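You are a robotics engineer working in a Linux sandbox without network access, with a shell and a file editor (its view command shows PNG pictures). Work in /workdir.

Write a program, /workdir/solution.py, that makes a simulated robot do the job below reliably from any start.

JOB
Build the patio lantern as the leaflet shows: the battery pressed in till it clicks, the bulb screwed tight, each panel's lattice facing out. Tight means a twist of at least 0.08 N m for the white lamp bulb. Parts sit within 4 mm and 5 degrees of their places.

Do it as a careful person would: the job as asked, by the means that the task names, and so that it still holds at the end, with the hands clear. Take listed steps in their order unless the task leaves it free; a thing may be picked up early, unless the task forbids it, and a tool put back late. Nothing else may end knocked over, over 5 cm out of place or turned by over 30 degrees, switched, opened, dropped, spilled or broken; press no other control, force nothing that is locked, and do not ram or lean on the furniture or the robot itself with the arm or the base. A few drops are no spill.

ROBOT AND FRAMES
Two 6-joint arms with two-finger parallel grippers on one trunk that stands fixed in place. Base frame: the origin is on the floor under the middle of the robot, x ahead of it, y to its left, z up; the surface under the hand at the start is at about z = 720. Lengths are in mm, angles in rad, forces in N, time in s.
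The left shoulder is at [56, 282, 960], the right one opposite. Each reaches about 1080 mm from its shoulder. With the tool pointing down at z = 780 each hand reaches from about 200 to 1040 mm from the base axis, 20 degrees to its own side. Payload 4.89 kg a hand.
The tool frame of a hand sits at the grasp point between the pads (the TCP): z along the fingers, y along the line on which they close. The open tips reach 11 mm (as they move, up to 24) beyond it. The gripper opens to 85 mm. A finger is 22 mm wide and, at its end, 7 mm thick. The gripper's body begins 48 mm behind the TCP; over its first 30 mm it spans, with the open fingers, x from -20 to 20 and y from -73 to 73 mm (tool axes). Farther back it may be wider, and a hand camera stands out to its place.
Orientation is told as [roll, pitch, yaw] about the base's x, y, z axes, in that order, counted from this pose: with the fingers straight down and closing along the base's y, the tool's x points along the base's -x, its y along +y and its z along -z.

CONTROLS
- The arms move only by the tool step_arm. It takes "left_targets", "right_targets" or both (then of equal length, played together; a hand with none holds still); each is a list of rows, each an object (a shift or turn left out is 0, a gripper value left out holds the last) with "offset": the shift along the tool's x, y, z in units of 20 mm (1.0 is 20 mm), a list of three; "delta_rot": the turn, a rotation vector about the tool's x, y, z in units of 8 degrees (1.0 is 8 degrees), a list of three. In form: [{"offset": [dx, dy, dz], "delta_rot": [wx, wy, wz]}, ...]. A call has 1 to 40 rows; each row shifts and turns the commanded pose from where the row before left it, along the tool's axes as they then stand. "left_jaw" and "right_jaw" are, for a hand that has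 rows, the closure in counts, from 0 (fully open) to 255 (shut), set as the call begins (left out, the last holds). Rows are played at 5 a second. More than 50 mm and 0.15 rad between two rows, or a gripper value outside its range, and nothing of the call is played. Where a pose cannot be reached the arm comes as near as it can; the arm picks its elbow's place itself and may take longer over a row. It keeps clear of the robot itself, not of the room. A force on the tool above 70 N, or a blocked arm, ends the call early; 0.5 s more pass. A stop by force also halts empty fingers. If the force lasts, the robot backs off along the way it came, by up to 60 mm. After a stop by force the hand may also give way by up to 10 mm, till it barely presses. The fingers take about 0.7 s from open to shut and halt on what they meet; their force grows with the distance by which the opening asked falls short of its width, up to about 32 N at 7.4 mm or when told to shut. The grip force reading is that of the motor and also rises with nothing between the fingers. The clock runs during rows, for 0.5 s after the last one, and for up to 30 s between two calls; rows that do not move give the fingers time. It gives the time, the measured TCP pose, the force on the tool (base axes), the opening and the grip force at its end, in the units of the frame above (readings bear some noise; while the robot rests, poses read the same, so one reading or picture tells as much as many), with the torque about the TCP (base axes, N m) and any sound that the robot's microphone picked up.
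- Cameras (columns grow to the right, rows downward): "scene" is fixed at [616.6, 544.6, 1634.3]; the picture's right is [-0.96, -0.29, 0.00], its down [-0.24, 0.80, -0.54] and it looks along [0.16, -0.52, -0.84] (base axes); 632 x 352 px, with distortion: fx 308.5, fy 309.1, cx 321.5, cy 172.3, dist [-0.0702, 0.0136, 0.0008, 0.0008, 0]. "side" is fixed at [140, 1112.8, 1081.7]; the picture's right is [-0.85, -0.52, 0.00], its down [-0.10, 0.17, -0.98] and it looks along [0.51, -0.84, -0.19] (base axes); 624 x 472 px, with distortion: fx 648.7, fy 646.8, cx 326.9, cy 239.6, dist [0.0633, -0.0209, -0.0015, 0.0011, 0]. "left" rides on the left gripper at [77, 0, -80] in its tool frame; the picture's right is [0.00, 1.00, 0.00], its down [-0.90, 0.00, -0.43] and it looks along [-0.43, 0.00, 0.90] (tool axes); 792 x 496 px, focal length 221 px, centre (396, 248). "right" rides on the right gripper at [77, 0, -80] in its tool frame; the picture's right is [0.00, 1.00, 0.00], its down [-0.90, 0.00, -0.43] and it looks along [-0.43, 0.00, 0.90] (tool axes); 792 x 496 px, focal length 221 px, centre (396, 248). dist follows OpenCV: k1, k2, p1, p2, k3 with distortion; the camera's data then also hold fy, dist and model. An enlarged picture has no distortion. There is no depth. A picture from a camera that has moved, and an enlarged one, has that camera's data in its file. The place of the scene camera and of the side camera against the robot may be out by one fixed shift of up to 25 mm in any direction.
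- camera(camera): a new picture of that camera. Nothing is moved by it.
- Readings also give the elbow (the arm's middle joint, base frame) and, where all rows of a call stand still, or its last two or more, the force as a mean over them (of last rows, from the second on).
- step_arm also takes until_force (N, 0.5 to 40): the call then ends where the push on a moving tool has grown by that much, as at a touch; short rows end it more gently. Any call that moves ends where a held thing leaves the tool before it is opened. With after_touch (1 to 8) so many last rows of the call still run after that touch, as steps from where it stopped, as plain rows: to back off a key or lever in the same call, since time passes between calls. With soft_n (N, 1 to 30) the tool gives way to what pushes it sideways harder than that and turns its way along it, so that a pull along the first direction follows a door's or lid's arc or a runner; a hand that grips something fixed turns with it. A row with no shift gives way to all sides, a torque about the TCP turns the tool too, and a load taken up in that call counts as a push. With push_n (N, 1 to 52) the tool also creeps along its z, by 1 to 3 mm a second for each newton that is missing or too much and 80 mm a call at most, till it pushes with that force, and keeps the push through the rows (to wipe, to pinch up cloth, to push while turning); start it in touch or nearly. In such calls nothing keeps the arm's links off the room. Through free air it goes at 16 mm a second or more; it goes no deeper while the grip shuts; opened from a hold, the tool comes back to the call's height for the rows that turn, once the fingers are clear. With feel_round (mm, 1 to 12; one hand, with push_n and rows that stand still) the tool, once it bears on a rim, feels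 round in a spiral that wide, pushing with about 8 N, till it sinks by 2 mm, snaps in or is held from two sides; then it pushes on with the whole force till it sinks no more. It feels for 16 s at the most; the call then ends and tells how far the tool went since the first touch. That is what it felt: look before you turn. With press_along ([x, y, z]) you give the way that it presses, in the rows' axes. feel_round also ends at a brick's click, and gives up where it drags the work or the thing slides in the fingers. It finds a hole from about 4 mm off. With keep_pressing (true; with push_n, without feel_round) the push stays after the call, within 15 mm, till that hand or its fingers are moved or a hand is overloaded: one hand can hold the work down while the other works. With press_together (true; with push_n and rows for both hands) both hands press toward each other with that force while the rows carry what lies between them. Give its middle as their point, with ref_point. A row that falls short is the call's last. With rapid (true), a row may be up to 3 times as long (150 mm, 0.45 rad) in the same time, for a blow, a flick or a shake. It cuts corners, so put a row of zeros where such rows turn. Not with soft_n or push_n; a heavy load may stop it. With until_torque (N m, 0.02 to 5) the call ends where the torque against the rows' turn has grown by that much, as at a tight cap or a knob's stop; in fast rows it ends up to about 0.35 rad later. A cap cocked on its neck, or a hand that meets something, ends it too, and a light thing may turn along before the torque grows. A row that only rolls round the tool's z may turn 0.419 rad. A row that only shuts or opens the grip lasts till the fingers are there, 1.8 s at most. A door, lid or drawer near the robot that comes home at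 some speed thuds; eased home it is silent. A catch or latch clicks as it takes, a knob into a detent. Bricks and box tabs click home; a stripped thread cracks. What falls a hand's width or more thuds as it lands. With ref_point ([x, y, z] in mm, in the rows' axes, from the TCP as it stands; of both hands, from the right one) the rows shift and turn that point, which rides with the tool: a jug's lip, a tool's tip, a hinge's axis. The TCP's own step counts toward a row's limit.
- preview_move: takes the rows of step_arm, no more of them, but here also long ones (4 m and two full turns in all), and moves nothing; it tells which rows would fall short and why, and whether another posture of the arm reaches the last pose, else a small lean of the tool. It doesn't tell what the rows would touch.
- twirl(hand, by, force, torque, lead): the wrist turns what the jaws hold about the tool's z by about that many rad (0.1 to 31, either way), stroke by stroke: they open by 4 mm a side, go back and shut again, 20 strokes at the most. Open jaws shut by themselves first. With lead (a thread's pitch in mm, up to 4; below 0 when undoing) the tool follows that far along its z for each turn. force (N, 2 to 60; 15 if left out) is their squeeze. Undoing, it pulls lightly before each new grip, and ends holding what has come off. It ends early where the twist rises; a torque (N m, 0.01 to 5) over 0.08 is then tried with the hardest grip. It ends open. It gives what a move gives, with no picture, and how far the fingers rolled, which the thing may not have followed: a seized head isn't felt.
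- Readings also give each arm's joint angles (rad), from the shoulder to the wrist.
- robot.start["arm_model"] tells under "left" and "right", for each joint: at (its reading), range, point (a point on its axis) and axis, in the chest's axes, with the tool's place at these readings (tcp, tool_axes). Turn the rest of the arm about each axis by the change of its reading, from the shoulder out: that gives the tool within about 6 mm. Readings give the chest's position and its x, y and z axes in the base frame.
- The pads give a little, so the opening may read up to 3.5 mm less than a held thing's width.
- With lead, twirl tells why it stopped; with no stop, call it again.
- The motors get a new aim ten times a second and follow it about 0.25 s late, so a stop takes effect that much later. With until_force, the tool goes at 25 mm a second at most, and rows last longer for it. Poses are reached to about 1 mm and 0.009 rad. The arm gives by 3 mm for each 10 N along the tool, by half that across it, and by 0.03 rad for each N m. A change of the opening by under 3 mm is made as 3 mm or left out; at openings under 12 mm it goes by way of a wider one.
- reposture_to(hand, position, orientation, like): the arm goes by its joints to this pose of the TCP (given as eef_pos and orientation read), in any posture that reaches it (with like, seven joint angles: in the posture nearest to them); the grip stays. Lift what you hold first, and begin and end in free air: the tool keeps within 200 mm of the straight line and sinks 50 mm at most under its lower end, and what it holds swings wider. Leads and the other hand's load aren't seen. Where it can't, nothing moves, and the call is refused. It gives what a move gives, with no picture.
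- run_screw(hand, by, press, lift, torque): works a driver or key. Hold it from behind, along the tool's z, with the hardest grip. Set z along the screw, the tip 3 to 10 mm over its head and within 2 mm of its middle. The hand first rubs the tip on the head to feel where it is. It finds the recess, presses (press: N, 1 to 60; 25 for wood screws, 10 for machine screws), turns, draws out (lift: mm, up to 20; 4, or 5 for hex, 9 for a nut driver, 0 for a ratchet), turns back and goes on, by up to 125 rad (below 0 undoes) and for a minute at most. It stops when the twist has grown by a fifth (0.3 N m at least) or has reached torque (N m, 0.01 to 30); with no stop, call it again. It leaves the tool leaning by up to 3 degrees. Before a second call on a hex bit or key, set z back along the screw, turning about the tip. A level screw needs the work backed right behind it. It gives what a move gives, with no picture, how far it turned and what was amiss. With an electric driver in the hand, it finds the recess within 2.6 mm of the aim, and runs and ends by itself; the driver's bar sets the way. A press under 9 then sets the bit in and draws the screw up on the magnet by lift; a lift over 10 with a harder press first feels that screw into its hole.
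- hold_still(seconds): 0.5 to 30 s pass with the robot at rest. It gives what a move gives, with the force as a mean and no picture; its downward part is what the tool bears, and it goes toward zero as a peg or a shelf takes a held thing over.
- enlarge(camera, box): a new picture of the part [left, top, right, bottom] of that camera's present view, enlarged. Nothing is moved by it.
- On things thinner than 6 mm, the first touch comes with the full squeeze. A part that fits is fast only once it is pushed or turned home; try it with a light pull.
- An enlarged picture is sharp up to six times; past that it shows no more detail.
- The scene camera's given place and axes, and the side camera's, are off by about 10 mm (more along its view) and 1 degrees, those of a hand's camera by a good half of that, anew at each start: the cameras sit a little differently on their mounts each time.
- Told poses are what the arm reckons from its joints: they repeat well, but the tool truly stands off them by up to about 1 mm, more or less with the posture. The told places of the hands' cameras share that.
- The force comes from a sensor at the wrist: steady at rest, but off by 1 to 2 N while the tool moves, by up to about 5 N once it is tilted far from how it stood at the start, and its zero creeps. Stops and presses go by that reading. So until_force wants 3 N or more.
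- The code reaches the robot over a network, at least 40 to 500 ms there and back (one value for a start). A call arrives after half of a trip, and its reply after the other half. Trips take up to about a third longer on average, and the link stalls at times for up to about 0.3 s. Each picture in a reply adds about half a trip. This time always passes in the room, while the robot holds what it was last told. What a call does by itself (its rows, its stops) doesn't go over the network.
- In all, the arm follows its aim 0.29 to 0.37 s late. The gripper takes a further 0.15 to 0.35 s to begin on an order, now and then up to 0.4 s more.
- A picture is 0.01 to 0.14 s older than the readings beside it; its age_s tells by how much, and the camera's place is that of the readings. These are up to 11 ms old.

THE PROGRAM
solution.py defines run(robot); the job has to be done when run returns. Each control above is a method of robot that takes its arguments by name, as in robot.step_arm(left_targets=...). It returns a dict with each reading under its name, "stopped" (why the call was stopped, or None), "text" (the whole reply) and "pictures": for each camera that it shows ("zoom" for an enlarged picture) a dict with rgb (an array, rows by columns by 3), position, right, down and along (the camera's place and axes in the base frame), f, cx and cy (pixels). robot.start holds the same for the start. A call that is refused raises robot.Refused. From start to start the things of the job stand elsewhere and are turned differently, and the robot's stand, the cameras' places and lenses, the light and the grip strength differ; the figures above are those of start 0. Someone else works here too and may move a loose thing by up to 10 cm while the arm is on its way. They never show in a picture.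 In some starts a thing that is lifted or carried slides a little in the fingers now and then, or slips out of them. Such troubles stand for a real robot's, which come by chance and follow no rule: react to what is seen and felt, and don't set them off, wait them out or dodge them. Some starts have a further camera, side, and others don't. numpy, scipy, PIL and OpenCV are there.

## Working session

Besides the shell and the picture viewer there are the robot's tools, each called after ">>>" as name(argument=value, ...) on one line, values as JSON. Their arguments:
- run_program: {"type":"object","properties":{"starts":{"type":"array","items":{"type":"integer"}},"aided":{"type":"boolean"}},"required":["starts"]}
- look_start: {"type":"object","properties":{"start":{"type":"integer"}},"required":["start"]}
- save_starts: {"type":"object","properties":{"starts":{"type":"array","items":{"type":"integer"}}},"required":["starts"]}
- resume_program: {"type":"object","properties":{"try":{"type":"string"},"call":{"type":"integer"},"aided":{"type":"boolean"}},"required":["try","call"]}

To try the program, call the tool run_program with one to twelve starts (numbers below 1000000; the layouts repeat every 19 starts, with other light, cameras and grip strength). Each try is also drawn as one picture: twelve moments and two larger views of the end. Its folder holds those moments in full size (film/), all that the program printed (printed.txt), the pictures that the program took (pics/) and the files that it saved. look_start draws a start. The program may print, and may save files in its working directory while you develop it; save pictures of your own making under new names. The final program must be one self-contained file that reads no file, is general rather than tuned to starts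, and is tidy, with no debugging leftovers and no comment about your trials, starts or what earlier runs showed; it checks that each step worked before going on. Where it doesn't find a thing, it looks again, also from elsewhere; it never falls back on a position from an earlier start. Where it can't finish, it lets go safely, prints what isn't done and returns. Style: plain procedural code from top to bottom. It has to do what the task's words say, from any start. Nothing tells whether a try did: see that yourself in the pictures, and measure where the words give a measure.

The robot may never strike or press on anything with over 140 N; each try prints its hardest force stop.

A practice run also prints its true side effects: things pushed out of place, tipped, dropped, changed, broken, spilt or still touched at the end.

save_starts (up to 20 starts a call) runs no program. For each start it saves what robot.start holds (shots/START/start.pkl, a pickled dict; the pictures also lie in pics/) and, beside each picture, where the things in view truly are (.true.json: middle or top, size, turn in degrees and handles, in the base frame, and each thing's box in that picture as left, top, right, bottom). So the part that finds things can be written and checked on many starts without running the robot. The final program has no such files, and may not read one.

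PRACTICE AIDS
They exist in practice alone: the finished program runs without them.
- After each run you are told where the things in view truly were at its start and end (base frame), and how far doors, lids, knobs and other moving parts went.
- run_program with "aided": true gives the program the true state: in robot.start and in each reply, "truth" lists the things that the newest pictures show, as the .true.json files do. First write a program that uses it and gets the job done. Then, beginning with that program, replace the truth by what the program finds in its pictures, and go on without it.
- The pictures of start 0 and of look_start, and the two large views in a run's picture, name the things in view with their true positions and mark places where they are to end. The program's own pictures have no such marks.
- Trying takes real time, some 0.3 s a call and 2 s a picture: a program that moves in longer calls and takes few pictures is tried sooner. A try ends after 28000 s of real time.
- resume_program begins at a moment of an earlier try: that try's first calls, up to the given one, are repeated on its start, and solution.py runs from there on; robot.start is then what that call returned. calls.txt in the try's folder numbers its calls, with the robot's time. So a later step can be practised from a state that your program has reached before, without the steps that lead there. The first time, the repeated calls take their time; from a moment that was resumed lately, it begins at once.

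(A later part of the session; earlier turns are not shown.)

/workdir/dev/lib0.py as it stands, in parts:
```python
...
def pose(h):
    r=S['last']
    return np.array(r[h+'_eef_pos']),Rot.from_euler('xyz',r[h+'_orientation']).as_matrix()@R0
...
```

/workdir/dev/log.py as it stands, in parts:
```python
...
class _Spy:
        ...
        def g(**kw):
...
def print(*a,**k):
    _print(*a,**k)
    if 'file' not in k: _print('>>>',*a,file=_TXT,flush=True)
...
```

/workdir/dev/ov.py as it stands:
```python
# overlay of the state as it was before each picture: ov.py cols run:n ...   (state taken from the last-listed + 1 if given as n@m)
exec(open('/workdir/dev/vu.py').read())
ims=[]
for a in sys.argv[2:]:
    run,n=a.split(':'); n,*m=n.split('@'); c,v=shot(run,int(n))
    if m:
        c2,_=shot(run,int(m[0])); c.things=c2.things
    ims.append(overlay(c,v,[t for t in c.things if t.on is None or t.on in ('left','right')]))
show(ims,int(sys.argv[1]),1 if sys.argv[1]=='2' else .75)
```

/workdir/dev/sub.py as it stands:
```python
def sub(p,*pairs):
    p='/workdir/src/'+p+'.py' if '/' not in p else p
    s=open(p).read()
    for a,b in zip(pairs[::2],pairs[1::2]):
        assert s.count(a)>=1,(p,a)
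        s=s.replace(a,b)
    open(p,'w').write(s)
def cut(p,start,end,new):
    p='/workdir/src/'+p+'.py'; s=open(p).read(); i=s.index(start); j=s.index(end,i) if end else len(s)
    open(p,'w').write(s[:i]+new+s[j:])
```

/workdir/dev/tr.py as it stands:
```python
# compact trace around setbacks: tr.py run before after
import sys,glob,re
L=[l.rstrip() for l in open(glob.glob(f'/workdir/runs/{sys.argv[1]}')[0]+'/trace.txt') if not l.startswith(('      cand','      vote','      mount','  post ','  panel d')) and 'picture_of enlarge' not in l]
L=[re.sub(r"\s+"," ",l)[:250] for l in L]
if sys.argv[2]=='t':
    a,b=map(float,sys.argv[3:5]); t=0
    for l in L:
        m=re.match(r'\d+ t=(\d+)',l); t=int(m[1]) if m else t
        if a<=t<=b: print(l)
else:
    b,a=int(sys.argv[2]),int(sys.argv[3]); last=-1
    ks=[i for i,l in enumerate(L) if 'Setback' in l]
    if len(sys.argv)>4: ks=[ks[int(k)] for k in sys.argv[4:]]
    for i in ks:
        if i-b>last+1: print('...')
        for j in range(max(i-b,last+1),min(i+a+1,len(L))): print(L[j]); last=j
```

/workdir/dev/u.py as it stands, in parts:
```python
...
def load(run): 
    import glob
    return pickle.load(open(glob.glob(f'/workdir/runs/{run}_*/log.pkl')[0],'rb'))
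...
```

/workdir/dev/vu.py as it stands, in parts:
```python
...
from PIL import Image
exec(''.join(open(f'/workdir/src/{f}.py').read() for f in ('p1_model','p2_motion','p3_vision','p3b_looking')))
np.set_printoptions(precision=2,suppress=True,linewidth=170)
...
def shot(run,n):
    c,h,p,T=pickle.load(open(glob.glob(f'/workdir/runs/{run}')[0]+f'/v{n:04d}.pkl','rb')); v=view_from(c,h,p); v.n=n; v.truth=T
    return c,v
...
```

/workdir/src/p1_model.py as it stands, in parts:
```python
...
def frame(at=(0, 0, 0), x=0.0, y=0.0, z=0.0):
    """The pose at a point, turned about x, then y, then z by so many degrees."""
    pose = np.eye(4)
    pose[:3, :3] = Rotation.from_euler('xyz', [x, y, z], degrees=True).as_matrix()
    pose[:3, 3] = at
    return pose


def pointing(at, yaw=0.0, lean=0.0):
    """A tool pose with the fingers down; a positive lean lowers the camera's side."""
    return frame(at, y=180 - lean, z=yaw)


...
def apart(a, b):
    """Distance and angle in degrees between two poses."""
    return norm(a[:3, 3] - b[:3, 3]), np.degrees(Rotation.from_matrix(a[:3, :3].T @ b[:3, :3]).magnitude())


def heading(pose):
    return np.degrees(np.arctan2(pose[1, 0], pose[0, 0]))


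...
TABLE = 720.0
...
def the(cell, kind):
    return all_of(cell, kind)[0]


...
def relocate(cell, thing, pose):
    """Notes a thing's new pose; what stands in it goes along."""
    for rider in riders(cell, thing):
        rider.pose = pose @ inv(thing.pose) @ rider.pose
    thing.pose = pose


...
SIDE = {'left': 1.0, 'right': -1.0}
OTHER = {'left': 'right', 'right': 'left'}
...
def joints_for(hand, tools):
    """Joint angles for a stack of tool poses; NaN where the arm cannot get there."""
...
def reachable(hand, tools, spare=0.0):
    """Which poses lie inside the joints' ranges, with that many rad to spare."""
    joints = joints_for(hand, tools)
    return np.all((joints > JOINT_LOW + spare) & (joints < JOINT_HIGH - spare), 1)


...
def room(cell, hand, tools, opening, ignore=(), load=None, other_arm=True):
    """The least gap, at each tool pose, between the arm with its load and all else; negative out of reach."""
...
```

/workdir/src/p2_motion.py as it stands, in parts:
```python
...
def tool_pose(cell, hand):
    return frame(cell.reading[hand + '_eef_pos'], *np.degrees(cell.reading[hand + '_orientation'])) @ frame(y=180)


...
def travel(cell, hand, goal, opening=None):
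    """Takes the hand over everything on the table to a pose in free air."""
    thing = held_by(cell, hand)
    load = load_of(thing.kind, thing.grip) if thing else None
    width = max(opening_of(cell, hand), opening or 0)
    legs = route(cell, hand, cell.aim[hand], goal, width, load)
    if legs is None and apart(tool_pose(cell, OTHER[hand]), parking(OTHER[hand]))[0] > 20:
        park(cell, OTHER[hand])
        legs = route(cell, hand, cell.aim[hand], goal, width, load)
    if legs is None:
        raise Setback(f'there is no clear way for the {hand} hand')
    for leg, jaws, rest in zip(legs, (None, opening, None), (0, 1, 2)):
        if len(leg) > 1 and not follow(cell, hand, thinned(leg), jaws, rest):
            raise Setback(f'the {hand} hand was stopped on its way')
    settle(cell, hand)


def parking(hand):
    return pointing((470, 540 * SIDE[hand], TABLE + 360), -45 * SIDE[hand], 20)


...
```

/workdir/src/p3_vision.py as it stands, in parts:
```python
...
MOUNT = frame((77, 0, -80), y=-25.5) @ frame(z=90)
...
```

View /workdir/start0/pics/000_scene.png

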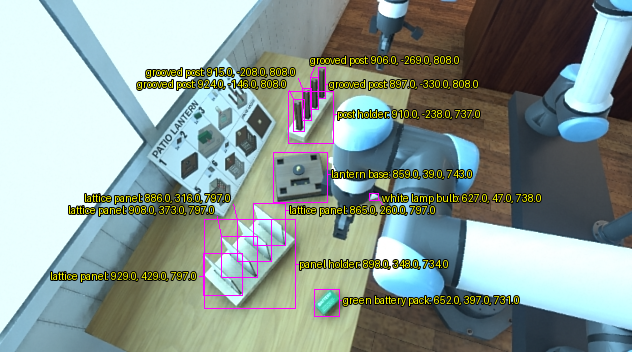

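```bash
cd /workdir && ls runs/014_start0 | grep -v '^v0' ; ls runs/014_start0/film; ls runs/014_start0/pics | tail -5; python3 dev/tr.py 014_start0 14 3 | tail -60
```

```text
calls.txt
film
film.png
pics
printed.txt
solution.py
trace.txt
00_0s.png
01_26s.png
02_65s.png
03_90s.png
04_128s.png
05_165s.png
06_230s.png
07_300s.png
08_371s.png
09_512s.png
10_666s.png
11_796s.png
442_zoom.png
443_zoom.json
443_zoom.png
444_zoom.json
444_zoom.png
 fit [77] base 0.99 d=[ 0.4 -0.7 0.5] yaw=-0.2 tilt=0.0/0
78 t=182 l pick_up/reach_for/travel 4 [810. 56.7 938.4] F [ 0.6 0.5 -0.4] o 62.3
79 t=191 l pick_up/reach_for/travel 40 {'left_jaw': 5} [668.6 382.7 938.1] F [ 0.5 -0.5 0.3] o 83.3
80 t=193 l pick_up/reach_for/travel 3 {'left_jaw': 5} [660.3 392.2 938.3] F [-0.1 -0.3 0. ] o 83.3
81 t=194 l pick_up/reach_for/travel 6 [660. 393. 794.5] F [-0.4 -0.1 1.2] o 83.3
 fit [82] battery 1.00 d=[-1. -0.1 -0. ] yaw=-0.2 tilt=90.0/90
83 t=196 l reach_for/go/glide 2 [659.3 391.5 779.6] F [-0.5 -0.4 1.3] o 83.3
84 t=198 l transfer/pick_up/glide 7 {'until_force': 8} [659.7 391.7 744.3] F [-0.7 0.3 0.8] o 83.3
85 t=200 l pick_up/close_on/set_jaws 2 {'left_jaw': 255} [659.6 391.7 744.3] F [-0.7 0.4 0.7] o 60.0
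86 t=202 l pick_up/go/glide 6 [659.2 391.8 794.8] F [ 1. 0.1 -0.8] o 60.0 HELD battery d=[ 0.6 -0.2 0.3] tilt=90/90
87 t=204 l set_down/carry/travel 4 [658.9 391.7 938.8] F [0.7 0.5 0.1] o 49.2 HELD battery d=[ 94.7 3.3 168.7] tilt=90/90 ['stopped in row 4 (left hand): the held thing left the tool; the commanded pose is now the measured one']
>>> Setback: the battery slipped out of the fingers.
88 t=206 l get_clear/set_jaws 2 {'left_jaw': 47} [658.8 391.6 938.7] F [-0.1 0. 0.5] o 69.7
89 t=207 l get_clear 2 [658.3 391.6 975. ] F [0.9 1. 0.3] o 69.7
90 t=214 l find/man_lookout/travel 32 [ 619.3 200.1 1229.9] F [ 0.5 1. -0.5] o 69.7
...
105 t=251 l set_down/carry/travel 7 [676.4 341.7 772.8] F [0.5 0.5 1.7] o 60.0 HELD battery d=[ 0.4 -0.7 0.2] tilt=0/0
 fit [106, 107] battery 1.00 d=[-1.7 -0.7 -0.2] yaw=0.1 tilt=0.6/0
108 t=253 l set_down/go/glide 4 [678.2 343.2 754.7] F [0.1 0.2 1.7] o 60.0 HELD battery d=[-0.7 -0.1 -1.5] tilt=1/0
109 t=256 l transfer/set_down/glide 16 {'until_force': 4} [678. 343.1 746.7] F [ 0.1 -0.1 2.1] o 60.0 HELD battery d=[-0.8 -0.2 -1.6] tilt=1/0 ["stopped in row 9 (left hand): the force on the tool changed by as much as was asked; the commanded pose n
110 t=258 l set_down/let_go/set_jaws 2 {'left_jaw': 9} [678. 343.1 746.8] F [0. 0.1 1.4] o 82.1
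111 t=259 l let_go/go/glide 5 [677.5 342.8 791.6] F [0.3 0.6 1.3] o 82.1
 fit [112] battery 1.00 d=[-1.2 -1.4 0. ] yaw=-0.1 tilt=0.0/0
113 t=261 l pick_up/reach_for/travel 4 [676.4 342.8 935.9] F [0.1 0.5 0.8] o 82.1
114 t=267 l pick_up/reach_for/travel 28 {'left_jaw': 117} [668.6 329.3 933.9] F [ 0.4 -0.2 -0.4] o 46.0
115 t=269 l pick_up/reach_for/travel 6 [668.7 329.5 813.4] F [ 0.2 1.1 -0.1] o 46.0
 fit [116] battery 1.00 d=[-0.4 -0.8 -0. ] yaw=-0.1 tilt=0.0/0
117 t=271 l reach_for/go/glide 2 [670. 330.1 798.2] F [0.8 0.7 0.6] o 46.0
118 t=273 l install/pick_up/glide 8 {'until_force': 8} [669.9 329.9 762.9] F [-0.5 0.6 1.1] o 46.0
119 t=275 l pick_up/close_on/set_jaws 2 {'left_jaw': 255} [670. 329.9 763. ] F [-0.4 0.8 1. ] o 0.0
>>> Setback: the fingers missed the battery.
120 t=276 l get_clear/set_jaws 2 {'left_jaw': 195} [669.9 329.9 763. ] F [0. 0.8 0.7] o 20.0
121 t=278 l get_clear 2 [669.6 330.1 799.5] F [0.1 1. 0.1] o 20.0
122 t=279 l pick_up/reach_for/travel 4 [669.6 330.3 943.1] F [ 0.3 0.8 -0.3] o 20.0
123 t=281 l pick_up/reach_for/travel 2 {'left_jaw': 117} [670.5 330.6 946.1] F [ 0.6 1.3 -0.2] o 46.0
124 t=283 l pick_up/reach_for/travel 6 [670.5 330.4 814.3] F [0.3 1.5 0.4] o 46.0
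 fit [125] battery 0.20 d=[ 51.6 -29.3 -0. ] yaw=-0.8 tilt=0.0/0
>>> Setback: the battery is not where it was.
126 t=285 l get_clear/set_jaws 2 {'left_jaw': 57} [670.5 330.4 814.3] F [0.4 1.5 0.5] o 66.0
127 t=286 l get_clear 2 [670.9 330.5 850.6] F [ 0.3 0.4 -0.1] o 66.0
128 t=287 l find/man_lookout/travel 3 [670.8 330.5 934.7] F [ 0.7 0.7 -0.8] o 66.0
...
378 t=757 l insert/lower_in/glide 9 {'until_force': 4} [ 786.2 123.8 1025.2] F [-0.1 0.7 0.1] o 4.4 HELD panel d=[ 3.1 -0.6 -6.2] tilt=0/0
379 t=764 l insert/lower_in/glide 27 {'until_force': 8} [786.1 123.9 893. ] F [-0.1 0. 0.3] o 4.4 HELD panel d=[ 2.5 -0.9 -6.4] tilt=0/0
380 t=765 l install/let_go/set_jaws 2 {'left_jaw': 176} [787. 124.2 893. ] F [0.4 0. 0.1] o 26.0
381 t=767 l let_go/go/glide 5 [787.5 124.7 937.5] F [ 0.7 0.4 -0.4] o 26.0
 fit [382, 383] panel 0.96 d=[-1.7 -1.2 -1.8] yaw=0.5 tilt=0.1/0
 fit [382, 383] base 0.93 d=[-0.4 -1.2 0.3] yaw=0.5 tilt=0.1/0
384 t=774 l pick_up/reach_for/travel 27 {'left_jaw': 170} [925. 421. 935.5] F [ 0.5 -0.4 -1. ] o 28.8
385 t=775 l pick_up/reach_for/travel 3 [925.1 421. 911.1] F [ 0.7 0.3 -0.2] o 28.8
 fit [386] panel holder 0.80 d=[-1.5 -2.4 -0.4] yaw=0.2 tilt=0.0/0
 fit [386] panel 1.00 d=[-0.5 -1.4 0.1] yaw=0.7 tilt=3.4/4
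387 t=776 l reach_for/go/glide 2 [925.3 420.8 896.3] F [0.4 1.3 0.4] o 28.8
388 t=779 l install/pick_up/glide 8 {'until_force': 8} [926.1 423. 860.8] F [0.8 1. 0.8] o 28.8
389 t=781 l pick_up/close_on/set_jaws 2 {'left_jaw': 255} [926.2 423.2 861. ] F [1.1 1.5 0.6] o 4.4
390 t=783 l pick_up/go/glide 7 [925.5 419.7 910.8] F [ 1.2 0.4 -1.4] o 0.0 HELD panel d=[ 2. -77.1 84.5] tilt=83/3 ['stopped in row 7 (left hand): the held thing left the tool; the commanded pose is now the measured one']
>>> Setback: the panel slipped out of the fingers.
391 t=785 l get_clear/set_jaws 2 {'left_jaw': 195} [925.5 419.7 910.8] F [ 0.6 0.5 -1.4] o 20.0
392 t=786 l get_clear 2 [925.3 419.7 947.1] F [ 0.6 1.2 -1.1] o 20.0
393 t=790 l find/man_lookout/travel 16 [ 619.5 199.7 1229.4] F [ 1.3 1.2 -0.5] o 20.0
```

```bash
cd /workdir && python3 - <<'E'
import json,glob,numpy as np
for s in range(19):
    th={}
    for f in sorted(glob.glob(f'shots/{s}/pics/*.true.json')):
        for t in json.load(open(f))['things']: th.setdefault(t['name'],{})[tuple(t['centre'])]=t
    def d(n):
        if n not in th: return '-'
        t=list(th[n].values())[0]; return f"{t['centre'][0]:.0f},{t['centre'][1]:.0f},{t['yaw']:.0f}"
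    print(s,' | '.join(n[:6]+' '+d(m) for n,m in [('base','lantern base'),('postH','post holder'),('panH','panel holder'),('roof','lantern roof'),('bat','green battery pack'),('bulb','white lamp bulb'),('leaf','leaflet')]), sorted({round(t['yaw']) for t in th['lattice panel'].values()}), len(glob.glob(f'shots/{s}/pics/*.true.json')))
E
python3 - <<'E'
exec(open('/workdir/dev/vu.py').read())
for r in ('014_start0','014_start7','013_start5'):
    n=sorted(int(f[-8:-4]) for f in glob.glob(f'/workdir/runs/{r}/v*.pkl'))
    if n:
        c,v=shot(r,n[-1]); print(r,c.table.tolist())
E
grep -n "drag_base" runs/014_start*/trace.txt | cut -c1-260 | head -50
```

```text
0 base 859,39,-154 | postH 910,-238,-8 | panH 898,348,-21 | roof 689,-293,5 | bat 652,397,61 | bulb 627,47,-59 | leaf - [-21] 4
1 base 711,26,26 | postH 897,-197,5 | panH - | roof 707,-349,106 | bat 661,282,-152 | bulb 767,482,110 | leaf - [0] 4
2 base 770,17,-91 | postH - | panH 877,284,-21 | roof 742,-308,-60 | bat 626,-42,-123 | bulb 928,35,-106 | leaf - [-21] 4
3 base 754,47,86 | postH 871,-250,9 | panH - | roof 675,-254,-112 | bat 705,482,-21 | bulb 745,398,-50 | leaf - [-4] 4
4 base 738,-57,-50 | postH - | panH 731,273,-22 | roof 666,-390,-28 | bat 561,281,-29 | bulb 683,104,72 | leaf - [-22] 4
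5 base 679,-66,-81 | postH 911,-345,11 | panH 729,216,23 | roof 712,-454,81 | bat 935,193,35 | bulb 890,-135,-132 | leaf - [23] 4
6 base 735,74,-171 | postH 877,-169,23 | panH 830,352,10 | roof 679,-215,-94 | bat 636,481,43 | bulb 585,248,14 | leaf - [10] 4
7 base 799,32,75 | postH 796,-221,1 | panH 749,306,15 | roof 636,-300,-103 | bat 579,300,-33 | bulb 582,420,61 | leaf - [15] 4
8 base 832,-62,81 | postH - | panH 794,218,-7 | roof 638,-329,-103 | bat 611,243,144 | bulb 633,133,54 | leaf - [-7] 4
9 base 918,-27,161 | postH - | panH 876,300,8 | roof 687,-89,113 | bat 660,106,-19 | bulb 672,332,118 | leaf - [8] 4
10 base 844,-37,56 | postH 896,-323,23 | panH 823,228,-6 | roof 695,-288,-84 | bat 629,82,124 | bulb 630,-27,-99 | leaf - [-6] 4
11 base 745,39,169 | postH 747,-255,17 | panH 708,292,-14 | roof 569,-266,87 | bat 548,427,4 | bulb 456,314,44 | leaf 966,89,-91 [-14] 4
12 base 750,-47,-83 | postH 794,-335,-22 | panH 777,211,11 | roof 602,-253,99 | bat 609,115,-67 | bulb 565,285,-143 | leaf - [11] 4
13 base 829,-26,-118 | postH 933,-281,-27 | panH 872,269,-12 | roof 726,-271,-97 | bat 669,293,101 | bulb 643,117,-135 | leaf - [-12] 4
14 base 696,22,-13 | postH 767,-253,-20 | panH 739,304,-20 | roof 559,-254,125 | bat 540,300,87 | bulb 529,416,-81 | leaf - [-20] 4
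15 base 772,-74,-172 | postH 854,-370,2 | panH 850,175,-30 | roof 632,-320,177 | bat 576,217,93 | bulb 637,-106,-10 | leaf - [-30] 4
16 base 804,-84,-87 | postH 940,-337,-19 | panH 851,194,19 | roof 739,-356,93 | bat 701,144,107 | bulb 602,16,154 | leaf - [19] 4
17 base 845,-20,-6 | postH 923,-272,20 | panH - | roof 704,-333,24 | bat 623,161,1 | bulb 631,57,129 | leaf - [-15] 4
18 base 790,2,-155 | postH 893,-312,26 | panH 851,286,11 | roof 683,-308,-109 | bat 621,231,156 | bulb 622,18,-150 | leaf - [11] 4
014_start0 [[1260.0, 660.0], [1240.0, 690.0], [880.0, 700.0], [580.0, 700.0], [560.0, 690.0], [560.0, -560.0], [740.0, -570.0], [970.0, -570.0], [1240.0, -560.0], [1250.0, -540.0], [1260.0, 380.0]]
014_start7 [[1210.0, 590.0], [1180.0, 640.0], [1100.0, 680.0], [560.0, 680.0], [520.0, 670.0], [510.0, 500.0], [500.0, -380.0], [500.0, -580.0], [570.0, -590.0], [890.0, -600.0], [1200.0, -600.0], [1210.0, 280.0]]
013_start5 [[1220.0, -400.0], [1210.0, 490.0], [1180.0, 510.0], [1100.0, 520.0], [810.0, 530.0], [530.0, 530.0], [520.0, 520.0], [520.0, -640.0], [530.0, -720.0], [610.0, -730.0], [850.0, -740.0], [1180.0, -740.0], [1210.0, -730.0], [1220.0, -720.0]]
runs/014_start0/trace.txt:197:52 t=140 l drag_base/reach_for/travel 14 {'left_jaw': 81} [858.   32.1 942.6] F [0.2 1.  0.2] o 58.4  
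runs/014_start0/trace.txt:198:53 t=142 l drag_base/reach_for/travel 6  [865.   28.7 823.1] F [0.7 0.3 0.5] o 58.4  
runs/014_start0/trace.txt:202:56 t=145 l drag_base/go/glide 5  [864.1  28.4 780.9] F [0.1 0.5 0.3] o 58.4  
runs/014_start0/trace.txt:203:57 t=148 l place_base/drag_base/glide 8 {'until_force': 5} [864.3  28.6 768.9] F [0.7 1.  1.2] o 58.4  ["stopped in row 8 (left hand): the force on the tool changed by as much as was asked; the commanded pose now lies on the row's
runs/014_start0/trace.txt:204:58 t=149 l drag_base/go/glide 3  [864.4  27.5 772.9] F [ 0.4  1.2 -0.7] o 58.4  
runs/014_start0/trace.txt:205:59 t=151 l drag_base/close_on/set_jaws 2 {'left_jaw': 255} [863.8  28.6 773. ] F [ 1.9  0.8 -0.5] o 40.0  
runs/014_start0/trace.txt:206:60 t=152 l place_base/drag_base/glide 6  [820.2  56.8 772.7] F [ 5.9 -4.9 -3. ] o 39.6 HELD base d=[-3.8 -0.7 -0. ] tilt=0/1 
runs/014_start0/trace.txt:207:61 t=154 l drag_base/let_go/set_jaws 2 {'left_jaw': 70} [820.1  56.7 772.8] F [ 0.6  0.9 -0.1] o 61.2  
runs/014_start0/trace.txt:213:65 t=159 l drag_base/reach_for/travel 3  [819.5  56.5 938.1] F [-0.3  0.2 -0.3] o 61.2  
runs/014_start0/trace.txt:214:66 t=165 l drag_base/reach_for/travel 24 {'left_jaw': 81} [822.9  57.1 941.8] F [0.1 0.4 0. ] o 58.4  
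runs/014_start0/trace.txt:215:67 t=167 l drag_base/reach_for/travel 6  [822.5  57.7 821.9] F [-0.5  0.4  0.5] o 58.4  
runs/014_start0/trace.txt:219:70 t=170 l drag_base/go/glide 5  [822.6  57.3 780.1] F [1.2 0.7 0.5] o 58.4  
runs/014_start0/trace.txt:220:71 t=172 l place_base/drag_base/glide 8 {'until_force': 5} [822.6  57.5 769.1] F [1.  1.5 2.1] o 58.4  ["stopped in row 8 (left hand): the force on the tool changed by as much as was asked; the commanded pose now lies on the row's
runs/014_start0/trace.txt:221:72 t=174 l drag_base/go/glide 3  [823.1  56.4 773.1] F [0.1 1.1 0.5] o 58.4  
runs/014_start0/trace.txt:222:73 t=176 l drag_base/close_on/set_jaws 2 {'left_jaw': 255} [823.2  56.5 773.1] F [-0.4  1.9  0.7] o 39.6  
runs/014_start0/trace.txt:223:74 t=177 l place_base/drag_base/glide 2  [811.   57.3 773.2] F [8.3 1.2 0.2] o 39.6 HELD base d=[-0.2  0.6  0.6] tilt=0/1 
runs/014_start0/trace.txt:224:75 t=179 l drag_base/let_go/set_jaws 2 {'left_jaw': 70} [810.7  57.3 773.2] F [ 0.3  0.5 -0.2] o 62.3  
runs/014_start7/trace.txt:197:52 t=138 l drag_base/reach_for/travel 13 {'left_jaw': 81} [787.   35.3 942.7] F [0.1 0.8 0.3] o 58.3  
runs/014_start7/trace.txt:198:53 t=140 l drag_base/reach_for/travel 6  [786.8  34.9 823.2] F [0.3 0.2 0. ] o 58.3  
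runs/014_start7/trace.txt:202:56 t=143 l drag_base/go/glide 5  [787.9  35.  780.9] F [0.6 0.4 0.3] o 58.3  
runs/014_start7/trace.txt:203:57 t=145 l place_base/drag_base/glide 8 {'until_force': 5} [788.1  34.8 769.7] F [0.1 0.3 0.8] o 58.3  ["stopped in row 8 (left hand): the force on the tool changed by as much as was asked; the commanded pose now lies on the row's
runs/014_start7/trace.txt:204:58 t=146 l drag_base/go/glide 2  [788.1  34.6 772.8] F [ 0.5  0.8 -0.1] o 58.3  
runs/014_start7/trace.txt:205:59 t=148 l drag_base/close_on/set_jaws 2 {'left_jaw': 255} [788.5  34.7 773.2] F [ 1.1 -0.6  0.6] o 39.7  
runs/014_start7/trace.txt:206:60 t=150 l place_base/drag_base/glide 5  [773.1  43.2 773.6] F [ 6.1 -5.1 -0.7] o 40.0 HELD base d=[-1.1 -1.9  0.9] tilt=0/0 
runs/014_start7/trace.txt:207:61 t=152 l drag_base/let_go/set_jaws 2 {'left_jaw': 69} [773.1  43.2 773.6] F [ 0.7  0.4 -0.1] o 62.4  
runs/014_start7/trace.txt:251:73 t=174 l drag_base/reach_for/travel 12 {'left_jaw': 81} [776.2  44.9 942.5] F [0.4 0.3 0.1] o 58.3  
runs/014_start7/trace.txt:252:74 t=176 l drag_base/reach_for/travel 6  [776.6  45.1 823.1] F [ 0.5  0.3 -0.3] o 58.3  
runs/014_start7/trace.txt:256:77 t=180 l drag_base/go/glide 5  [777.4  45.6 781.1] F [0.4 0.9 0.3] o 58.3  
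runs/014_start7/trace.txt:257:78 t=182 l place_base/drag_base/glide 8 {'until_force': 5} [777.4  45.4 769.7] F [0.  0.2 1. ] o 58.3  ["stopped in row 8 (left hand): the force on the tool changed by as much as was asked; the commanded pose now lies on the row's
runs/014_start7/trace.txt:258:79 t=183 l drag_base/go/glide 2  [775.6  45.  773.2] F [0.  0.4 0.2] o 58.3  
runs/014_start7/trace.txt:259:80 t=185 l drag_base/close_on/set_jaws 2 {'left_jaw': 255} [775.6  44.9 773.2] F [ 0.  -0.3 -0.2] o 39.7  
runs/014_start7/trace.txt:260:81 t=186 l place_base/drag_base/glide 3  [775.1  42.7 773. ] F [ 2.6  2.4 -0.1] o 39.7 HELD base d=[ 1.4 -1.6  0.5] tilt=0/0 
runs/014_start7/trace.txt:261:82 t=188 l drag_base/let_go/set_jaws 2 {'left_jaw': 70} [774.8  42.2 773.5] F [0.5 0.3 0.3] o 61.3  
runs/014_start7/trace.txt:267:86 t=193 l drag_base/reach_for/travel 3  [773.6  41.9 938.3] F [ 0.2  0.3 -0.7] o 61.3  
runs/014_start7/trace.txt:268:87 t=197 l drag_base/reach_for/travel 17 {'left_jaw': 81} [773.9  42.1 942.8] F [ 0.   0.1 -0.4] o 58.3  
runs/014_start7/trace.txt:269:88 t=199 l drag_base/reach_for/travel 6  [774.3  42.5 823.1] F [0.1 0.4 0.2] o 58.3  
runs/014_start7/trace.txt:273:91 t=202 l drag_base/go/glide 5  [774.3  42.6 781.5] F [0.2 0.5 0.2] o 58.3  
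runs/014_start7/trace.txt:274:92 t=204 l place_base/drag_base/glide 8 {'until_force': 5} [774.2  42.6 769.9] F [0.7 0.  1.1] o 58.3  ["stopped in row 8 (left hand): the force on the tool changed by as much as was asked; the commanded pose now lies on the row's
runs/014_start7/trace.txt:275:93 t=205 l drag_base/go/glide 2  [775.2  42.8 773.1] F [0.  0.1 0.3] o 58.3  
runs/014_start7/trace.txt:276:94 t=207 l drag_base/close_on/set_jaws 2 {'left_jaw': 255} [774.2  42.3 773.4] F [-0.8 -1.8  0.6] o 39.7  
runs/014_start7/trace.txt:277:95 t=208 l place_base/drag_base/glide 3  [762.1  40.9 773.4] F [7.6 4.2 0. ] o 39.2 HELD base d=[-1.1 -1.2  0.9] tilt=0/0 
runs/014_start7/trace.txt:278:96 t=210 l drag_base/let_go/set_jaws 2 {'left_jaw': 71} [762.   40.9 773.4] F [ 0.1 -0.4  0. ] o 61.3  
```

```bash
cd /workdir && cat dev/mont.py; ls runs/014_start0/v04*.pkl | tr '\n' ' '; python3 dev/ov.py 2 014_start0:386 014_start0:395 014_start0:375 014_start0:383
```

```text
import sys
from PIL import Image
def mont(fs,out,cols=2,scale=1.0):
    ims=[Image.open(f).convert('RGB') if isinstance(f,str) else Image.fromarray(f) for f in fs]
    w=int(max(i.width for i in ims)*scale);h=int(max(i.height for i in ims)*scale)
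    W=Image.new('RGB',(w*cols,h*((len(ims)+cols-1)//cols)))
    for i,im in enumerate(ims): W.paste(im.resize((int(im.width*scale),int(im.height*scale)),Image.LANCZOS),((i%cols)*w,(i//cols)*h))
    W.save(out)
if __name__=='__main__':
    mont(sys.argv[3:],'/workdir/tmp/m.png',int(sys.argv[1]),float(sys.argv[2]))ls: cannot access 'runs/014_start0/v04*.pkl': No such file or directory
Traceback (most recent call last):
  File "/workdir/dev/ov.py", line 5, in <module>
    run,n=a.split(':'); n,*m=n.split('@'); c,v=shot(run,int(n))
                                               ~~~~^^^^^^^^^^^^
  File "<string>", line 18, in shot
FileNotFoundError: [Errno 2] No such file or directory: '/workdir/runs/014_start0/v0395.pkl'
```

View /workdir/tmp/m.png

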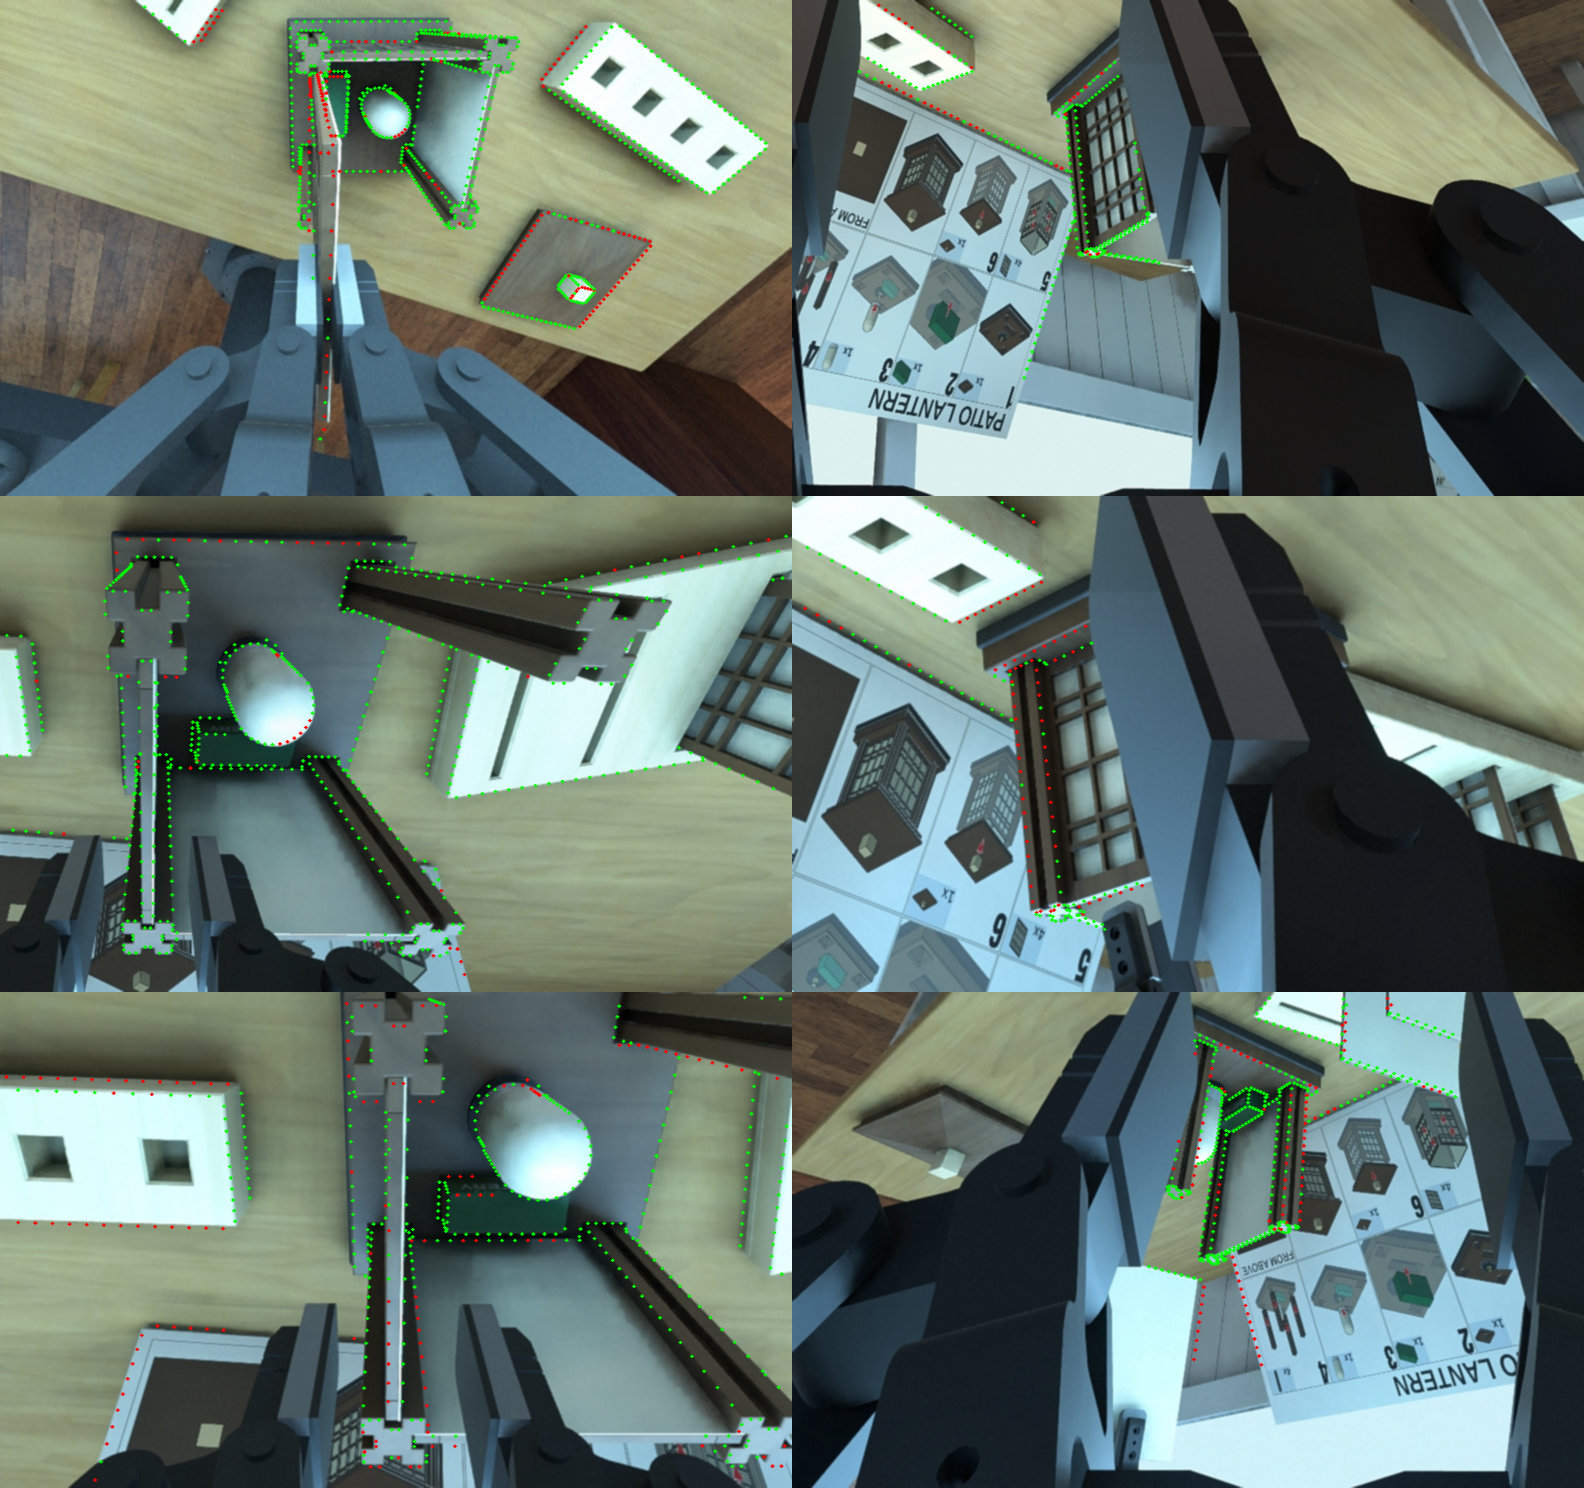

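```bash
cd /workdir && ls runs/014_start0/v*.pkl | wc -l; ls runs/014_start0/v*.pkl | tail -4; du -sh runs/014_start0 runs; ls runs/014_start7/v*.pkl | wc -l;  ls runs/014_start7/v*.pkl | tail -2; ls runs/014_start0/pics | wc -l; tail -3 runs/014_start0/printed.txt; df -h /workdir | tail -1; ls runs/014_start0/pics | grep png | tail -12; ls -la runs/014_start0/v0386.pkl
```

```text
122
runs/014_start0/v0386.pkl
runs/014_start0/v0396.pkl
runs/014_start0/v0397.pkl
runs/014_start0/v0398.pkl
212M	runs/014_start0
1.1G	runs
227
runs/014_start7/v0593.pkl
runs/014_start7/v0594.pkl
252
    tools = goal.poses @ grips[0].pose
                         ~~~~~^^^
IndexError: list index out of range
/dev/vda        252G  2.8G   79G   4% /
414_zoom.png
415_zoom.png
417_zoom.png
418_zoom.png
420_zoom.png
421_zoom.png
427_zoom.png
428_zoom.png
431_zoom.png
442_zoom.png
443_zoom.png
444_zoom.png
-rw-r--r-- 1 agent agent 1191643 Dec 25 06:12 runs/014_start0/v0386.pkl
```

```bash
cd /workdir && wc -l runs/014_start0/calls.txt; tail -5 runs/014_start0/calls.txt | cut -c1-200; head -8 runs/014_start0/calls.txt | cut -c1-200; ls runs/014_start0/pics | grep png | head -12 | tr '\n' ' '; echo; ls runs/014_start0/v*.pkl | head -8 | tr '\n' ' '; tail -3 runs/014_start0/trace.txt | cut -c1-200; ls -la runs/014_start0/pics | tail -3
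```

```text
398 runs/014_start0/calls.txt
394 793.2 s step_arm
395 794.4 s step_arm
396 794.5 s enlarge
397 794.7 s enlarge
398 795.9 s enlarge
1 2.1 s step_arm
2 4.4 s step_arm
3 4.6 s camera
4 4.8 s camera
5 6.0 s step_arm
6 7.1 s step_arm
7 7.2 s enlarge
8 8.9 s enlarge
000_left.png 000_right.png 000_scene.png 000_side.png 003_left.png 004_right.png 008_zoom.png 009_zoom.png 013_zoom.png 016_zoom.png 019_zoom.png 022_zoom.png 
runs/014_start0/v0003.pkl runs/014_start0/v0004.pkl runs/014_start0/v0007.pkl runs/014_start0/v0008.pkl runs/014_start0/v0011.pkl runs/014_start0/v0013.pkl runs/014_start0/v0015.pkl runs/014_start0/v0017.pkl   panel d=[-1.  -0.1  0.3] yaw=0.5 tilt=0.1/0
  panel d=[-0.5 -1.2  0.3] yaw=0.5 tilt=0.1/0
  panel d=[ 297.  -169.6  -96.8] yaw=44.9 tilt=90.0/0
-rw-r--r-- 1 agent agent 526433 Jan  1  1970 443_zoom.png
-rw-r--r-- 1 agent agent    194 Jan  1  1970 444_zoom.json
-rw-r--r-- 1 agent agent 628895 Jan  1  1970 444_zoom.png
```

```bash
cd /workdir && python3 - <<'E'
exec(open('/workdir/dev/sub.py').read())
cut('p2_motion','def parking(hand):',None,'''def aside(hand):
    """A pose in which a hand is well out of the other's way."""
    return pointing((470, 560 * SIDE[hand], TABLE + 360), -45 * SIDE[hand], 20)


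def watching(cell, hand):
    """The pose on its own side from which a hand's camera looks at the lantern across a corner."""
    base = the(cell, 'base')
    bearings = np.tile(np.arange(70, 151, 5.0), 3) * SIDE[hand]
    distances = np.repeat((340.0, 400.0, 460.0), len(bearings) // 3)
    tools = np.array([frame(base.pose[:3, 3], z=bearing) @ pointing((distance, 0, 410), 180, 52)
                      for bearing, distance in zip(bearings, distances)])
    costs = abs((bearings - heading(base.pose)) % 90 - 45) + 0.1 * distances
    costs += 0.05 * np.minimum(norm(tools[:, :3, 3] - cell.aim[hand][:3, 3], axis=1), 100)
    fine = reachable(hand, tools, 0.15) & (tools[:, 1, 3] * SIDE[hand] > 240) & (room(cell, hand, tools, 85, other_arm=False) > 40)
    return tools[fine][np.argmin(costs[fine])] if fine.any() and base.on != 'lost' else aside(hand)


def park(cell, hand, pose):
    if apart(cell.aim[hand], pose)[0] > 20:
        travel(cell, hand, pose)


def take_hand(cell, hand):
    """Makes this the working hand and gets the other out of its way."""
    cell.hand = hand
    if room(cell, hand, cell.aim[hand][None], 85, cell.things)[0] < 60 or cell.aim[OTHER[hand]][1, 3] * SIDE[hand] > -240:
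        park(cell, OTHER[hand], aside(OTHER[hand]))
''')
sub('p2_motion',"""    if legs is None and apart(tool_pose(cell, OTHER[hand]), parking(OTHER[hand]))[0] > 20:
        park(cell, OTHER[hand])
""","""    if legs is None and apart(cell.aim[OTHER[hand]], aside(OTHER[hand]))[0] > 20:
        travel(cell, OTHER[hand], aside(OTHER[hand]))
""")
E
cat > dev/t_watch.py <<'E'
exec(open('/workdir/dev/vu.py').read())
c,v=shot('014_start0',386); b=the(c,'base'); g=np.random.default_rng(0)
for i in range(14):
    relocate(c,b,frame((g.uniform(620,820),g.uniform(-110,110),720),z=g.uniform(0,90)))
    for h in SIDE:
        T=watching(c,h); cam=T@MOUNT; d=cam[:3,3]-b.pose[:3,3]
        ang=[np.degrees(np.arctan2(-q[0],q[2])) for q in [T[:3,:3].T@(b.pose[:3,3]+[0,0,z]-cam[:3,3]) for z in (0,330)]]
        print(h,b.pose[:2,3],T[:3,3],f'off {(np.degrees(np.arctan2(d[1],d[0]))-heading(b.pose))%90-45:.0f}',np.array(ang),joints_for(h,T[None])[0])
E
python3 dev/t_watch.py
```

```text
left [747.39 -50.65] [ 395.01  245.04 1130.  ] off 1 [ 3.06 31.15] [-0.48 -0.92  2.45  1.98  0.75 -0.98]
right [747.39 -50.65] [ 528.84 -311.1  1130.  ] off 1 [-3.5  29.34] [-0.5  -0.37  2.2   2.08  0.69 -1.26]
left [623.31  68.92] [ 428.29  347.43 1130.  ] off -2 [-3.5  29.34] [-0.83 -0.63  2.2   1.29  0.69 -1.91]
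right [623.31  68.92] [ 739.59 -250.58 1130.  ] off -17 [-3.5  29.34] [-0.19  0.66  0.82  0.89  0.83 -2.35]
left [741.33  50.49] [ 711.69  389.2  1130.  ] off 1 [-3.5  29.34] [-0.45  0.38  1.27  1.23  0.74 -2.13]
right [741.33  50.49] [ 770.96 -288.22 1130.  ] off 1 [-3.5  29.34] [-0.26  0.58  0.98  1.14  0.74 -2.11]
left [807.01  69.49] [ 566.6  309.9 1130. ] off -0 [-3.5  29.34] [-0.43 -0.27  2.18  2.33  0.74 -1.03]
right [807.01  69.49] [ 481.75 -255.78 1130.  ] off -0 [ 3.06 31.15] [-0.38 -0.53  2.34  2.28  0.76 -0.96]
left [ 791.48 -102.61] [ 654.67  273.27 1130.  ] off -1 [ 0.02 30.35] [-0.32  0.09  1.77  1.89  0.66 -1.52]
right [ 791.48 -102.61] [ 497.03 -272.61 1130.  ] off 9 [-3.5  29.34] [-0.32 -0.51  2.38  2.58  0.94 -0.6 ]
left [655.13  79.9 ] [ 625.5   418.61 1130.  ] off 1 [-3.5  29.34] [-0.56  0.21  1.48  1.16  0.8  -2.27]
right [655.13  79.9 ] [ 684.76 -258.81 1130.  ] off 1 [-3.5  29.34] [-0.26  0.35  1.32  1.27  0.73 -2.1 ]
left [679.94 -17.01] [ 461.39  243.45 1130.  ] off -8 [-3.5  29.34] [-0.39 -0.58  2.34  2.13  0.72 -1.09]
right [679.94 -17.01] [ 461.39 -277.46 1130.  ] off 2 [-3.5  29.34] [-0.51 -0.6   2.31  1.94  0.68 -1.28]
left [644.86  37.54] [ 556.86  365.95 1130.  ] off 2 [-3.5  29.34] [-0.57 -0.08  1.82  1.37  0.72 -2.05]
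right [644.86  37.54] [ 732.86 -290.88 1130.  ] off 2 [-3.5  29.34] [-0.26  0.59  0.93  0.95  0.82 -2.32]
left [743.08 -25.59] [ 460.23  257.25 1130.  ] off 0 [ 0.02 30.35] [-0.42 -0.62  2.37  2.18  0.74 -1.02]
right [743.08 -25.59] [ 502.66 -266.01 1130.  ] off 0 [-3.5  29.34] [-0.39 -0.46  2.31  2.31  0.76 -0.97]
left [816.17  40.82] [ 728.17  369.23 1130.  ] off 1 [-3.5  29.34] [-0.43  0.32  1.41  1.53  0.68 -1.83]
right [816.17  40.82] [ 845.8  -297.89 1130.  ] off -9 [-3.5  29.34] [-0.25  0.84  0.53  0.97  0.73 -2.09]
left [757.69 -24.44] [ 474.85  258.41 1130.  ] off -12 [ 0.02 30.35] [-0.4  -0.56  2.35  2.23  0.75 -0.99]
right [757.69 -24.44] [ 562.67 -302.95 1130.  ] off -2 [-3.5  29.34] [-0.45 -0.24  2.11  2.08  0.68 -1.31]
left [764.3    5.58] [ 823.34  340.41 1130.  ] off 7 [-3.5  29.34] [-0.3   0.88  0.44  0.79  0.8  -2.27]
right [764.3    5.58] [ 676.3  -322.84 1130.  ] off 2 [-3.5  29.34] [-0.39  0.18  1.61  1.62  0.67 -1.77]
left [717.17  85.69] [ 498.62  346.14 1130.  ] off 1 [-3.5  29.34] [-0.65 -0.47  2.21  1.8   0.66 -1.49]
right [717.17  85.69] [ 487.74 -241.97 1130.  ] off 16 [ 0.02 30.35] [-0.36 -0.46  2.26  2.11  0.7  -1.18]
left [691.56  15.74] [ 779.56  344.15 1130.  ] off 1 [-3.5  29.34] [-0.31  0.78  0.61  0.78  0.85 -2.38]
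right [691.56  15.74] [ 603.56 -312.68 1130.  ] off 1 [-3.5  29.34] [-0.43  0.    1.79  1.59  0.68 -1.83]
```

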